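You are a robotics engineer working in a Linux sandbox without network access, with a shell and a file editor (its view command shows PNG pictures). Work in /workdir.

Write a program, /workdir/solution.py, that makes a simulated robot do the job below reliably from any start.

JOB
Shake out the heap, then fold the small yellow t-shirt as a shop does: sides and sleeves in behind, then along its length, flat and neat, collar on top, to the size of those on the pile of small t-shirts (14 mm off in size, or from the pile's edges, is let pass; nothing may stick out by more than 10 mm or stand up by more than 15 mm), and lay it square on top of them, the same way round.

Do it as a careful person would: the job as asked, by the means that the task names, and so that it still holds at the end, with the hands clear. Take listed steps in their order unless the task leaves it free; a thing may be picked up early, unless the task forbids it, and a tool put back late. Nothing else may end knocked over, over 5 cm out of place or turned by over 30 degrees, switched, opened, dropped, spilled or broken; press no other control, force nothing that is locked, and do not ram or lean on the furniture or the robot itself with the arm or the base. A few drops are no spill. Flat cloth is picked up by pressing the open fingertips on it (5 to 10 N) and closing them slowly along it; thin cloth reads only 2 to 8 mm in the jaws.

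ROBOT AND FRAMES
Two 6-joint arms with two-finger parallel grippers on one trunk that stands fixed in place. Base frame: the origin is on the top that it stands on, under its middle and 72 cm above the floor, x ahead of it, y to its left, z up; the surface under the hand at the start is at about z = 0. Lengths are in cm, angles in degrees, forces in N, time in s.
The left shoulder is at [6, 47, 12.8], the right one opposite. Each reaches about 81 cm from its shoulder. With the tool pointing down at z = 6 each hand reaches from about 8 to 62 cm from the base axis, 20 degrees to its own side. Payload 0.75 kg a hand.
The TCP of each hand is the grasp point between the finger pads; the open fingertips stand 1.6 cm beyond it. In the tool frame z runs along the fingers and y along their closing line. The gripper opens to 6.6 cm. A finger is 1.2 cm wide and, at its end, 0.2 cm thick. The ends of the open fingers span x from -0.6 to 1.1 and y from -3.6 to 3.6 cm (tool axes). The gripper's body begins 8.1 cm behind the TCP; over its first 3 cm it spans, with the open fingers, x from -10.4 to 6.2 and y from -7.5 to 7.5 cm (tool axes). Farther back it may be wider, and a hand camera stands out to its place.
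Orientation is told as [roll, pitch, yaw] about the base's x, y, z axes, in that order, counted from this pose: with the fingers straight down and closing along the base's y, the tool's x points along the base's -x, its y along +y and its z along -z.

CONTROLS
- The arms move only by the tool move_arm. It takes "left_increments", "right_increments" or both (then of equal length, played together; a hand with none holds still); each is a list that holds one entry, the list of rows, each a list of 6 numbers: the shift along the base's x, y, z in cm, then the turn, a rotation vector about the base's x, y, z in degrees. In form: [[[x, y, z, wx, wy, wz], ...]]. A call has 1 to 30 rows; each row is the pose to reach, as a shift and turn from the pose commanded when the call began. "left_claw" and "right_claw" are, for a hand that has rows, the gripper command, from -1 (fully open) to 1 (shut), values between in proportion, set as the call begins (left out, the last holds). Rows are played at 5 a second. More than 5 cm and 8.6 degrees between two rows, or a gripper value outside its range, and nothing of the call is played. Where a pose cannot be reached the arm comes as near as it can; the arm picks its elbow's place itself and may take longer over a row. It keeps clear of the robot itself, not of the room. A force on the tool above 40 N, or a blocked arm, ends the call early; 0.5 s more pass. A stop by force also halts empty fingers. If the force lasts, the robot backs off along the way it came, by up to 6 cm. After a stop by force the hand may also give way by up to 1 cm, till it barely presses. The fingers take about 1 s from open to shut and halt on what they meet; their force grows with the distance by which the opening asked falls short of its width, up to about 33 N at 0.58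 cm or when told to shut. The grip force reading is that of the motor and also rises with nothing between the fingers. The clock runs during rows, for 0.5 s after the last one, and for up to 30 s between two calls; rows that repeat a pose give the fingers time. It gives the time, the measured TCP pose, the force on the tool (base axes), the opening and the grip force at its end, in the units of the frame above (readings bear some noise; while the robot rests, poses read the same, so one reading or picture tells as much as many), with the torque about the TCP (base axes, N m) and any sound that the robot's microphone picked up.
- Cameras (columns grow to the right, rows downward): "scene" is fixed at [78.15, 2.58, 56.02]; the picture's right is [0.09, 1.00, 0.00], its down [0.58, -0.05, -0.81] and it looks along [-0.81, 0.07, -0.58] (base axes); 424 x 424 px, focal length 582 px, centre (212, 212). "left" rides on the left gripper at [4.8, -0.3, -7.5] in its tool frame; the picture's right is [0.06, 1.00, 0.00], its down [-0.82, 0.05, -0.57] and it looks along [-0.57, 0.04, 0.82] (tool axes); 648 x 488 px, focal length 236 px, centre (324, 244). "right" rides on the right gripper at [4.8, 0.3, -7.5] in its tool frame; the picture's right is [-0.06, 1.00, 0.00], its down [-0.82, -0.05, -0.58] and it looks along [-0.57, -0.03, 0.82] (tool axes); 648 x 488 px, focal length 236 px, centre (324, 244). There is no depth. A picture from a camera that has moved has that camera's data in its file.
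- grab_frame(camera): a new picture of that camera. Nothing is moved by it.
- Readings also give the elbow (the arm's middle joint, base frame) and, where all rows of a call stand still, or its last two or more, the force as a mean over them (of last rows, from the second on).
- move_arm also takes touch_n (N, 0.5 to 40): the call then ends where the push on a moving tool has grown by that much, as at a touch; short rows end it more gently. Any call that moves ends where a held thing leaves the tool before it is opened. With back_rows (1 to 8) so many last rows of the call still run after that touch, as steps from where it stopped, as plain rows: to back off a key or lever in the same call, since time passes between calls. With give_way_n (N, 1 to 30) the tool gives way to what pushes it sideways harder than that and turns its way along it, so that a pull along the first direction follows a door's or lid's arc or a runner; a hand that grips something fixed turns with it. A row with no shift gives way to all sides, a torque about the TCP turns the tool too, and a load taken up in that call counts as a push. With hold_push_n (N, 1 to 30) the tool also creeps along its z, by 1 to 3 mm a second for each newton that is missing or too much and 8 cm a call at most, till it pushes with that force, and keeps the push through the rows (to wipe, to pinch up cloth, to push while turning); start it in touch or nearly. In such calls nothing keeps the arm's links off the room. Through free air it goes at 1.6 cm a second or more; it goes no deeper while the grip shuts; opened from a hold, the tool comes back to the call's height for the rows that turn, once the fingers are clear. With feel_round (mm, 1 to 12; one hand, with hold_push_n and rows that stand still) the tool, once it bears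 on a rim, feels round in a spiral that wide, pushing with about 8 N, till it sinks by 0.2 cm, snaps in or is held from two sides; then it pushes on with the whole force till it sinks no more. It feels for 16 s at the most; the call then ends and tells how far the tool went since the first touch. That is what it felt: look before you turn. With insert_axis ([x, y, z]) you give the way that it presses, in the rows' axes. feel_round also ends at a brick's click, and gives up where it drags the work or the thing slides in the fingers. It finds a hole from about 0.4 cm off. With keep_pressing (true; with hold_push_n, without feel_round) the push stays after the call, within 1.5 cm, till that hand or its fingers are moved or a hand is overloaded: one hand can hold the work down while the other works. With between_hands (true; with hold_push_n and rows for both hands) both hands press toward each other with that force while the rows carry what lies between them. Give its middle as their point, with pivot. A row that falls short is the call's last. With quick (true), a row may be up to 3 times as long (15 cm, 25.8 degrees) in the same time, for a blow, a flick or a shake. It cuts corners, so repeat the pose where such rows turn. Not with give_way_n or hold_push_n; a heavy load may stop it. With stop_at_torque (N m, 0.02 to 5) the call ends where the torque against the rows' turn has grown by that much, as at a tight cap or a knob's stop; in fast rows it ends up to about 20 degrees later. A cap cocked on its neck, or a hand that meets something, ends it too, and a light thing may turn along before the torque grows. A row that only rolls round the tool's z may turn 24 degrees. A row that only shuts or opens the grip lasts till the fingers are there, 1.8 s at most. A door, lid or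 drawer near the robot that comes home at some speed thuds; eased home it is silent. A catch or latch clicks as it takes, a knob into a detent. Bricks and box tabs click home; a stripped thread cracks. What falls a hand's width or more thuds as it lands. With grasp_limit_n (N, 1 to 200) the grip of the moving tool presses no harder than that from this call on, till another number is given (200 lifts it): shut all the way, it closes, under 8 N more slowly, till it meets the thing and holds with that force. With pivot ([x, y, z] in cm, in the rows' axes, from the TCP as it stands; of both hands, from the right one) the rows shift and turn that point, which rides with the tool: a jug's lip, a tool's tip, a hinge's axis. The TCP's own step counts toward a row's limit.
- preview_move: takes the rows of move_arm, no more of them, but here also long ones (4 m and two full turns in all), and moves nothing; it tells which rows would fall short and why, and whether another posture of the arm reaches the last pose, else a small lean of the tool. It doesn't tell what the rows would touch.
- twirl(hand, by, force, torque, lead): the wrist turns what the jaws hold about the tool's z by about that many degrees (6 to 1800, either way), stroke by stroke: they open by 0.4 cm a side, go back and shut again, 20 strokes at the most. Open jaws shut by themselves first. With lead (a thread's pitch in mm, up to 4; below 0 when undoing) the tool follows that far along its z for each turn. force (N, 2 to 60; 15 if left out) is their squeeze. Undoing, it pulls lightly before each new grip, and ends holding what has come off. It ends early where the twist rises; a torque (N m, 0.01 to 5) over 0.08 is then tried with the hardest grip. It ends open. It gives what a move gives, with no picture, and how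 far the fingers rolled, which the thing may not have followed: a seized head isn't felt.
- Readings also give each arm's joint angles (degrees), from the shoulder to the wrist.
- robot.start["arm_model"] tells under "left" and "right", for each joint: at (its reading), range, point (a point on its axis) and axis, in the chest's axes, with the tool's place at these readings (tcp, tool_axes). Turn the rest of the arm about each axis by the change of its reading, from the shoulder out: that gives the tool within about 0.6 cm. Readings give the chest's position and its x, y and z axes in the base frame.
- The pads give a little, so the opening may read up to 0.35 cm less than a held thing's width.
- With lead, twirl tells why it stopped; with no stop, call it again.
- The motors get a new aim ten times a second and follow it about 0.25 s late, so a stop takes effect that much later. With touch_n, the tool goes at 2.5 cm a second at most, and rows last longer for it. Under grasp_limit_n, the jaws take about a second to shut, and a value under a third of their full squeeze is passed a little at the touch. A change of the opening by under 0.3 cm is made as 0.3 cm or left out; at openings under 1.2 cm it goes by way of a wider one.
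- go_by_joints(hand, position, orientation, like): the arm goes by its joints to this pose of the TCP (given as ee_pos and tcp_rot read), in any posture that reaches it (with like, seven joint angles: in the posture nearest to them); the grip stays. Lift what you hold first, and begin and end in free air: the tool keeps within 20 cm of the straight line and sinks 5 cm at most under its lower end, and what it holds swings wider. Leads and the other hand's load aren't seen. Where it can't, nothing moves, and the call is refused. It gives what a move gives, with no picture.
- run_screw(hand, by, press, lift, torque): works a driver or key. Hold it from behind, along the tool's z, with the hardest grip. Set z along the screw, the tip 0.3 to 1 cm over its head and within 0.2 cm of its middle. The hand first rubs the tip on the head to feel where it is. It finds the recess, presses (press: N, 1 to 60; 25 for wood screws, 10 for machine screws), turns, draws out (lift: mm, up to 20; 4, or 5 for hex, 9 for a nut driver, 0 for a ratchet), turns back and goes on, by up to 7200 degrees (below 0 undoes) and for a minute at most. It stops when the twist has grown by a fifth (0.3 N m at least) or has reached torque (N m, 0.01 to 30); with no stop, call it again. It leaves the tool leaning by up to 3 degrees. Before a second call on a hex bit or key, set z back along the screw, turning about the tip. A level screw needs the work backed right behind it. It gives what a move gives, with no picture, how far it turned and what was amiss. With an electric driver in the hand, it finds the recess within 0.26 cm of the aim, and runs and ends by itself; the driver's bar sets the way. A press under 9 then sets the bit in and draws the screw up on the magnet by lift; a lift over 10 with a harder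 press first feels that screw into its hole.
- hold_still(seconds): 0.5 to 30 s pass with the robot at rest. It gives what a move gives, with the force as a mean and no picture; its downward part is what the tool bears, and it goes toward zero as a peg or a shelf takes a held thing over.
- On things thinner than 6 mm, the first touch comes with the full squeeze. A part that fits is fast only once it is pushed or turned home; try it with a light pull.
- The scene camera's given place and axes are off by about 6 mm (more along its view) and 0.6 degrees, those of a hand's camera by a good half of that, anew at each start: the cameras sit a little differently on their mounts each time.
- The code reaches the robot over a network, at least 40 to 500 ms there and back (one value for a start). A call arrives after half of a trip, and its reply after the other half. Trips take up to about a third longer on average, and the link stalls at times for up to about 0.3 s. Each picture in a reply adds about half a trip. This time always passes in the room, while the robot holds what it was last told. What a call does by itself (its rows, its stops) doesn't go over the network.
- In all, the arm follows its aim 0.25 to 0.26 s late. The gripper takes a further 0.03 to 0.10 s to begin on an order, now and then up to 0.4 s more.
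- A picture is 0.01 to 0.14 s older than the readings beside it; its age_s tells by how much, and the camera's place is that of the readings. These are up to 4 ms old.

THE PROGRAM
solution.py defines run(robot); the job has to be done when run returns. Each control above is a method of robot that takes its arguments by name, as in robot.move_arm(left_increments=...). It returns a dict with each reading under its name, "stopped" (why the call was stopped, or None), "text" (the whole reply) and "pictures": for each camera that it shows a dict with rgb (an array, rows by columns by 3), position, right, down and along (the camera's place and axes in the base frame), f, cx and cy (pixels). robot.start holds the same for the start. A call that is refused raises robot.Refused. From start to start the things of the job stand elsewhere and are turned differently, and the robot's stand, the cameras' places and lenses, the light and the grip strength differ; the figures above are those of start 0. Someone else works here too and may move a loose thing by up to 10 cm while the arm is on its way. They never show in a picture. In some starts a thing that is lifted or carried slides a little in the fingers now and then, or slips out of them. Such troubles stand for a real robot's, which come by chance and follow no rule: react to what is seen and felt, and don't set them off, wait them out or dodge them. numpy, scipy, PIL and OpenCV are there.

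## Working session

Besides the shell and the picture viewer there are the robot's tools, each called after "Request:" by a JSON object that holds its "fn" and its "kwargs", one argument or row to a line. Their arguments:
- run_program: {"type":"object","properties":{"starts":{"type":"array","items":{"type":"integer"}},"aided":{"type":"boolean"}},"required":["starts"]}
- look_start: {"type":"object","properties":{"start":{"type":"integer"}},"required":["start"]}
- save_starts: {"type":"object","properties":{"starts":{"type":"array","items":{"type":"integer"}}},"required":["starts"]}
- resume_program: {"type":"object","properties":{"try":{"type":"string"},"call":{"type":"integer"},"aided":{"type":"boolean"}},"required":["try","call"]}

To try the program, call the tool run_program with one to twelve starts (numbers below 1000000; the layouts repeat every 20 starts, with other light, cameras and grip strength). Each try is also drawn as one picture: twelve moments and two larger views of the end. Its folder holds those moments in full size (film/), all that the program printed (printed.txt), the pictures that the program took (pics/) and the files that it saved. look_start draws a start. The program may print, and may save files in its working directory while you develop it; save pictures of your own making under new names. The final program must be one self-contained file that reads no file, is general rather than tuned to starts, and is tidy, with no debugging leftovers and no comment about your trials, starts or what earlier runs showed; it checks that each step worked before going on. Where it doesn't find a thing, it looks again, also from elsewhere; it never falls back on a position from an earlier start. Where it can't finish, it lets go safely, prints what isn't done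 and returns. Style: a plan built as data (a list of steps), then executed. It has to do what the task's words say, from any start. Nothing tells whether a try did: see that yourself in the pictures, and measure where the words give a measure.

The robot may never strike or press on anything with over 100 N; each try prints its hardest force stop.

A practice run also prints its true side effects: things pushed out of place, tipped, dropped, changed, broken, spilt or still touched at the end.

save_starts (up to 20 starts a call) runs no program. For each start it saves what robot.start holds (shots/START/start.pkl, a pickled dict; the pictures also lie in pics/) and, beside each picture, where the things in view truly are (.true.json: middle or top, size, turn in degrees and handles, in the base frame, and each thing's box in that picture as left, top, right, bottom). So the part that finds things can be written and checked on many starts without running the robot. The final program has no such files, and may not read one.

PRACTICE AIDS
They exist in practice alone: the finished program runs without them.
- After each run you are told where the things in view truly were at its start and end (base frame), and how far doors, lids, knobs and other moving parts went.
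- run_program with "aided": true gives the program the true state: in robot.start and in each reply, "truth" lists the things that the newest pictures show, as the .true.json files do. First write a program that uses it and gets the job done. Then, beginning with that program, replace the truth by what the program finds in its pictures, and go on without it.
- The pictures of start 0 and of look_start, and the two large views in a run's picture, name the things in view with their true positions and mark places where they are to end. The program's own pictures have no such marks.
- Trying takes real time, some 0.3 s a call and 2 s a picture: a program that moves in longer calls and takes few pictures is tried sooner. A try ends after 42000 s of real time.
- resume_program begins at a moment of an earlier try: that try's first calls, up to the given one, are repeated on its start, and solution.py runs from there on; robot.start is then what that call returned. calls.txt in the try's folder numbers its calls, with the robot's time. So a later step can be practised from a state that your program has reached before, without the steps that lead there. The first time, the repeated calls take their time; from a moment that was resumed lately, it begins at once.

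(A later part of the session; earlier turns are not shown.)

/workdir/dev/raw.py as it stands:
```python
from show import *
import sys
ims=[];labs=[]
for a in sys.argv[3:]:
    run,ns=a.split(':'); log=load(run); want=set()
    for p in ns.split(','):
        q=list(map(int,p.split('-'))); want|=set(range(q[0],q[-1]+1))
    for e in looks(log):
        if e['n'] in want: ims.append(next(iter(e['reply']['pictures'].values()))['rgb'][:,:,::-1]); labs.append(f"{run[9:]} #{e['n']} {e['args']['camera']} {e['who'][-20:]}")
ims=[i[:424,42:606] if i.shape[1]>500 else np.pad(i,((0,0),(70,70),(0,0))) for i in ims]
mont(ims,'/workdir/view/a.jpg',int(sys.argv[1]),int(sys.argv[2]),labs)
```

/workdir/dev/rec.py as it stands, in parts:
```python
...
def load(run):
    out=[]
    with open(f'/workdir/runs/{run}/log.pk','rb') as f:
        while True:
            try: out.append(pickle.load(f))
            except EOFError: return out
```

```bash
cd /workdir/dev; for r in 12 0 3; do echo == $r; python3 - <<EOF
from rec import load
f=lambda v,d=1:' '.join(f'{x:.{d}f}' for x in v)
for e in load('006_start$r'):
    if e['what']=='say' and e['text'].split()[0] in('folded','setback','strip','package'): print('  >>',e['text'][:100])
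    if e['what']=='move_arm' and e['n']>57 and e['n']<113 and ('fold' in e['who'] or e['who'] in('carry/go','let_go')) and 'take/go' not in e['who']:
        r=e['reply']; k=e['args']; s=f"#{e['n']} {e['who'].split('/')[-1]}"
        for h in('left','right'):
            if h+'_increments' in k: s+=f" |{h[0].upper()} {f(r[h+'_ee_pos'],1)} g{r[h+'_finger_gap']}"
        t=[t for t in r.get('truth') or [] if 'yellow' in t['name']]
        if t: s+=' || '+', '.join(f(p) for p in t[0]['own_corners'])+f" top {t[0]['top_z']} open {t[0]['lies_open']}"
        print(s)
EOF
done
```

```text
== 12
#63 take |L 38.6 15.2 2.1 g2.56 || 16.8 -19.8 0.2, 14.4 6.0 1.0, 39.8 16.0 0.3, 37.9 -15.5 0.1 top 2.1 open 0.93
#64 take |L 38.6 15.0 2.1 g0.16 || 16.9 -19.7 0.2, 14.3 6.0 0.9, 39.8 15.1 0.1, 37.9 -15.5 0.1 top 2.0 open 0.93
#65 go |L 40.9 -5.4 2.5 g0.16 || 16.8 -19.7 0.2, 15.0 0.0 0.6, 40.2 -5.8 0.9, 37.9 -15.5 0.1 top 3.8 open 0.71
#67 let_go |L 39.9 -6.5 8.1 g2.56 || 16.3 -19.5 0.2, 15.5 0.2 0.6, 39.6 -6.4 1.9, 38.1 -16.3 0.1 top 3.7 open 0.72
  >> folded [(1, 's')]
#73 take |R 39.1 -18.9 2.0 g2.59 || 16.3 -19.5 0.2, 15.5 0.2 0.6, 39.6 -6.4 1.9, 38.1 -16.3 0.1 top 3.7 open 0.72
#74 take |R 39.1 -18.5 1.9 g0.35 || 16.1 -19.5 0.2, 15.5 0.2 0.6, 39.8 -6.7 1.7, 38.3 -16.8 0.1 top 3.5 open 0.72
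#75 go |R 37.4 -5.5 2.5 g0.35 || 15.2 -13.9 1.7, 15.5 0.2 0.6, 39.8 -5.6 1.5, 38.5 -11.2 1.9 top 3.6 open 0.55
#77 let_go |R 37.0 -2.9 10.0 g2.62 || 15.7 -13.8 1.8, 15.4 0.1 0.6, 39.8 -4.3 1.8, 39.0 -10.1 1.7 top 3.5 open 0.56
  >> folded [(-1, 's')]
#84 take |L 17.0 0.7 2.4 g2.59 |R 16.1 -12.9 2.1 g2.62 || 15.8 -14.0 1.8, 15.4 -0.4 0.5, 39.8 -4.3 1.8, 39.0 -10.2 1.7 top 3.6 open 0.55
#85 take |L 17.0 0.7 2.4 g0.51 |R 16.3 -13.0 2.1 g0.29 || 16.3 -14.4 2.2, 15.4 -0.2 1.0, 39.7 -4.3 1.8, 39.0 -10.2 1.7 top 3.6 open 0.55
#86 go |L 16.2 3.1 2.2 g0.48 |R 16.0 -13.9 2.5 g0.29 || 15.8 -15.1 2.8, 14.7 2.0 0.7, 38.9 -4.4 1.8, 38.6 -10.4 1.7 top 3.6 open 0.57
#89 let_go |L 16.0 3.9 10.2 g2.56 |R 16.2 -14.1 10.8 g2.59 || 15.3 -14.1 2.5, 14.7 1.4 1.5, 39.0 -4.4 1.8, 38.6 -10.4 1.7 top 3.6 open 0.58
  >> folded [(1, 'h'), (-1, 'h')]
  >> strip [-9.17845736 -0.13779047] [10.39721003 35.35988465]
#98 go |L 16.8 1.4 3.2 g0.35 |R 16.8 -12.0 4.2 g0.22 || 13.1 -13.9 2.4, 12.7 1.2 1.5, 21.7 -6.6 1.3, 22.4 -11.6 0.9 top 4.4 open 0.3
#100 let_go |L 14.4 3.3 10.2 g3.26 |R 14.3 -14.7 11.8 g3.23 || 12.3 -13.7 1.8, 12.9 1.7 1.4, 21.8 -6.4 1.2, 22.4 -11.6 1.0 top 4.8 open 0.31
  >> package [-8.5629265  20.19815422] [11.25218304 38.42865206]
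== 0
#62 take |L 38.3 22.3 1.8 g2.59 || 18.1 -8.8 1.4, 16.7 16.3 0.7, 38.7 23.8 0.1, 44.4 -13.9 0.5 top 2.1 open 0.93
#63 take |L 38.4 22.3 1.8 g0.32 || 18.1 -8.8 1.4, 16.7 16.3 0.7, 39.1 22.5 0.1, 44.4 -13.9 0.5 top 1.9 open 0.93
#64 go |L 39.4 4.8 2.2 g0.18 || 18.0 -8.8 1.3, 16.8 13.8 2.0, 40.0 5.0 0.5, 44.4 -13.9 0.5 top 3.0 open 0.78
#66 let_go |L 39.8 1.7 11.0 g2.56 || 17.9 -8.8 1.3, 17.4 14.0 2.0, 39.8 4.5 1.9, 44.3 -14.2 0.5 top 2.9 open 0.77
  >> folded [(1, 's')]
#72 take |R 43.7 -14.0 2.1 g2.59 || 17.9 -8.8 1.3, 17.4 14.0 2.0, 39.8 4.5 1.9, 44.5 -14.1 0.1 top 2.8 open 0.77
#73 take |R 43.7 -13.8 2.0 g0.36 || 17.8 -8.7 1.3, 17.4 14.0 2.0, 39.8 4.3 1.8, 44.5 -13.5 0.1 top 2.8 open 0.77
#74 go |R 42.8 5.0 2.4 g0.18 || 17.8 -3.1 0.6, 17.3 14.1 1.9, 40.4 6.7 0.9, 42.9 5.8 1.2 top 3.2 open 0.62
#76 let_go |R 41.0 6.1 8.3 g2.56 || 18.8 -3.0 0.9, 17.1 14.8 1.6, 39.6 7.4 1.7, 42.2 6.9 2.0 top 2.9 open 0.63
  >> folded [(-1, 's')]
#83 take |L 18.7 13.9 1.7 g2.56 |R 20.5 -5.4 2.3 g2.52 || 18.8 -2.6 0.2, 17.3 14.4 0.4, 39.6 7.4 1.7, 42.2 6.9 2.0 top 2.9 open 0.63
#84 take |L 18.8 13.6 1.7 g0.4 |R 20.5 -5.1 2.3 g0.47 || 18.9 -3.5 0.2, 17.1 13.5 0.3, 39.6 7.4 1.7, 42.2 6.9 2.0 top 2.9 open 0.63
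#85 go |L 18.8 9.8 1.9 g0.36 |R 20.5 -5.8 2.1 g0.43 || 18.6 -3.7 0.2, 17.4 9.4 0.4, 39.4 7.3 1.7, 42.1 6.9 2.0 top 3.0 open 0.59
#88 let_go |L 18.2 11.1 10.0 g2.56 |R 19.5 -7.2 9.7 g2.63 || 18.5 -3.1 0.7, 16.9 12.3 0.5, 39.4 7.3 1.7, 42.1 6.9 2.0 top 2.9 open 0.61
  >> folded [(1, 'h'), (-1, 'h')]
  >> strip [-9.88865533 -0.28013724] [10.77264559 34.44330575]
#97 go |L 45.9 13.4 2.6 g0.0 |R 47.4 -3.6 2.5 g0.4 || 47.0 -0.8 1.2, 29.4 -4.3 0.8, 41.4 6.3 1.7, 44.1 6.9 2.0 top 3.4 open 0.43
  >> setback length the cloth is not in the fingers
#98 let_go |L 44.4 14.9 9.6 g2.99 |R 45.8 -5.5 9.0 g2.99 || 46.1 -1.7 2.9, 29.4 -4.2 0.7, 41.5 6.4 1.7, 44.2 6.9 2.0 top 3.5 open 0.43
  >> strip [-10.95661455  -2.68915479] [10.62551715 22.85827516]
#107 go |L 36.4 9.3 2.7 g0.25 |R 41.4 -3.2 2.5 g0.43 || 50.8 -1.1 2.6, 40.4 -2.4 0.2, 44.1 7.1 1.7, 46.8 7.8 1.9 top 4.2 open 0.37
#109 let_go |L 37.4 11.2 9.8 g3.24 |R 42.4 -4.6 9.1 g3.2 || 53.3 0.1 2.7, 41.7 -4.0 0.2, 45.6 7.6 1.7, 48.1 8.5 1.9 top 4.0 open 0.39
  >> package [-10.08688646  -6.56915684] [13.12801751 14.85148967]
== 3
  >> setback [(2, 3)] the cloth is not in the fingers
#74 go |R 39.6 -16.6 2.1 g0.44 || 17.9 -16.0 1.9, 16.1 5.4 1.7, 40.0 16.2 0.1, 40.5 -13.2 0.1 top 2.4 open 0.89
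#75 let_go |R 39.5 -16.5 9.6 g3.04 || 17.9 -16.1 1.7, 16.1 5.4 1.7, 40.0 16.2 0.1, 41.2 -13.1 0.1 top 2.3 open 0.91
#83 go |R 41.6 -20.7 2.2 g0.49 || 18.7 -18.9 1.9, 17.7 2.6 1.7, 42.6 13.6 0.2, 41.9 -16.6 0.1 top 2.4 open 0.9
#84 let_go |R 41.5 -20.8 9.6 g3.0 || 18.7 -18.9 1.8, 17.7 2.6 1.7, 42.6 13.6 0.2, 42.2 -16.7 0.1 top 2.3 open 0.91
#91 take |L 41.6 12.9 2.0 g2.6 |R 18.7 2.4 1.8 g2.6 || 18.7 -18.9 1.8, 17.9 2.9 1.3, 42.7 13.7 0.1, 42.2 -16.7 0.1 top 2.3 open 0.91
#92 take |L 41.6 12.8 2.0 g0.18 |R 18.8 2.5 1.7 g0.32 || 17.8 -17.8 1.8, 18.1 2.7 1.6, 42.8 12.6 0.1, 42.2 -16.7 0.1 top 2.3 open 0.9
#93 go |L 42.8 -6.7 2.1 g0.16 |R 18.6 -2.0 1.7 g0.32 || 17.7 -18.6 1.8, 18.0 -1.9 1.6, 42.6 -6.4 1.1, 42.3 -16.7 0.1 top 3.9 open 0.68
#96 let_go |L 41.5 -7.6 7.9 g2.57 |R 18.9 -4.8 10.0 g2.62 || 17.8 -19.2 1.6, 17.6 -4.3 1.6, 41.8 -7.3 2.1, 42.3 -17.4 0.1 top 3.8 open 0.66
  >> folded [(1, 's'), (1, 'h')]
  >> setback [(-1, 's'), (-1, 'h')] the hands cannot get at the cloth there
#102 take |R 42.1 -21.0 1.9 g2.58 || 17.8 -19.2 1.6, 17.6 -4.3 1.6, 41.8 -7.3 2.1, 42.4 -17.3 0.1 top 3.8 open 0.66
#103 take |R 42.0 -20.8 1.9 g0.68 || 17.7 -19.2 1.6, 17.6 -4.3 1.6, 41.7 -7.4 2.1, 42.3 -18.1 0.1 top 3.8 open 0.66
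#104 go |R 41.4 -8.9 2.5 g0.29 || 18.0 -16.1 0.8, 17.6 -4.2 1.6, 42.3 -6.6 2.3, 42.2 -12.4 2.2 top 3.6 open 0.51
#106 let_go |R 41.1 -6.2 9.4 g2.6 || 18.6 -16.5 0.8, 17.3 -4.1 1.5, 42.1 -4.0 2.3, 42.6 -11.7 2.2 top 3.8 open 0.53
  >> folded [(-1, 's')]
#112 take |R 19.9 -17.0 1.8 g2.6 || 18.6 -16.5 0.4, 17.3 -4.1 1.5, 42.1 -4.0 2.3, 42.6 -11.7 2.2 top 3.8 open 0.53
  >> folded [(-1, 'h')]
  >> strip [-8.87632425  0.53544504] [ 9.05698146 35.48203426]
  >> package [-9.62237387 -0.39969265] [ 9.9619783  17.12467423]
```

```bash
cd /workdir/dev; OMP_NUM_THREADS=1 python3 raw.py 3 620 006_start12:66,76,82,83,87,88,94,99,110
```

```text
(no output)
```

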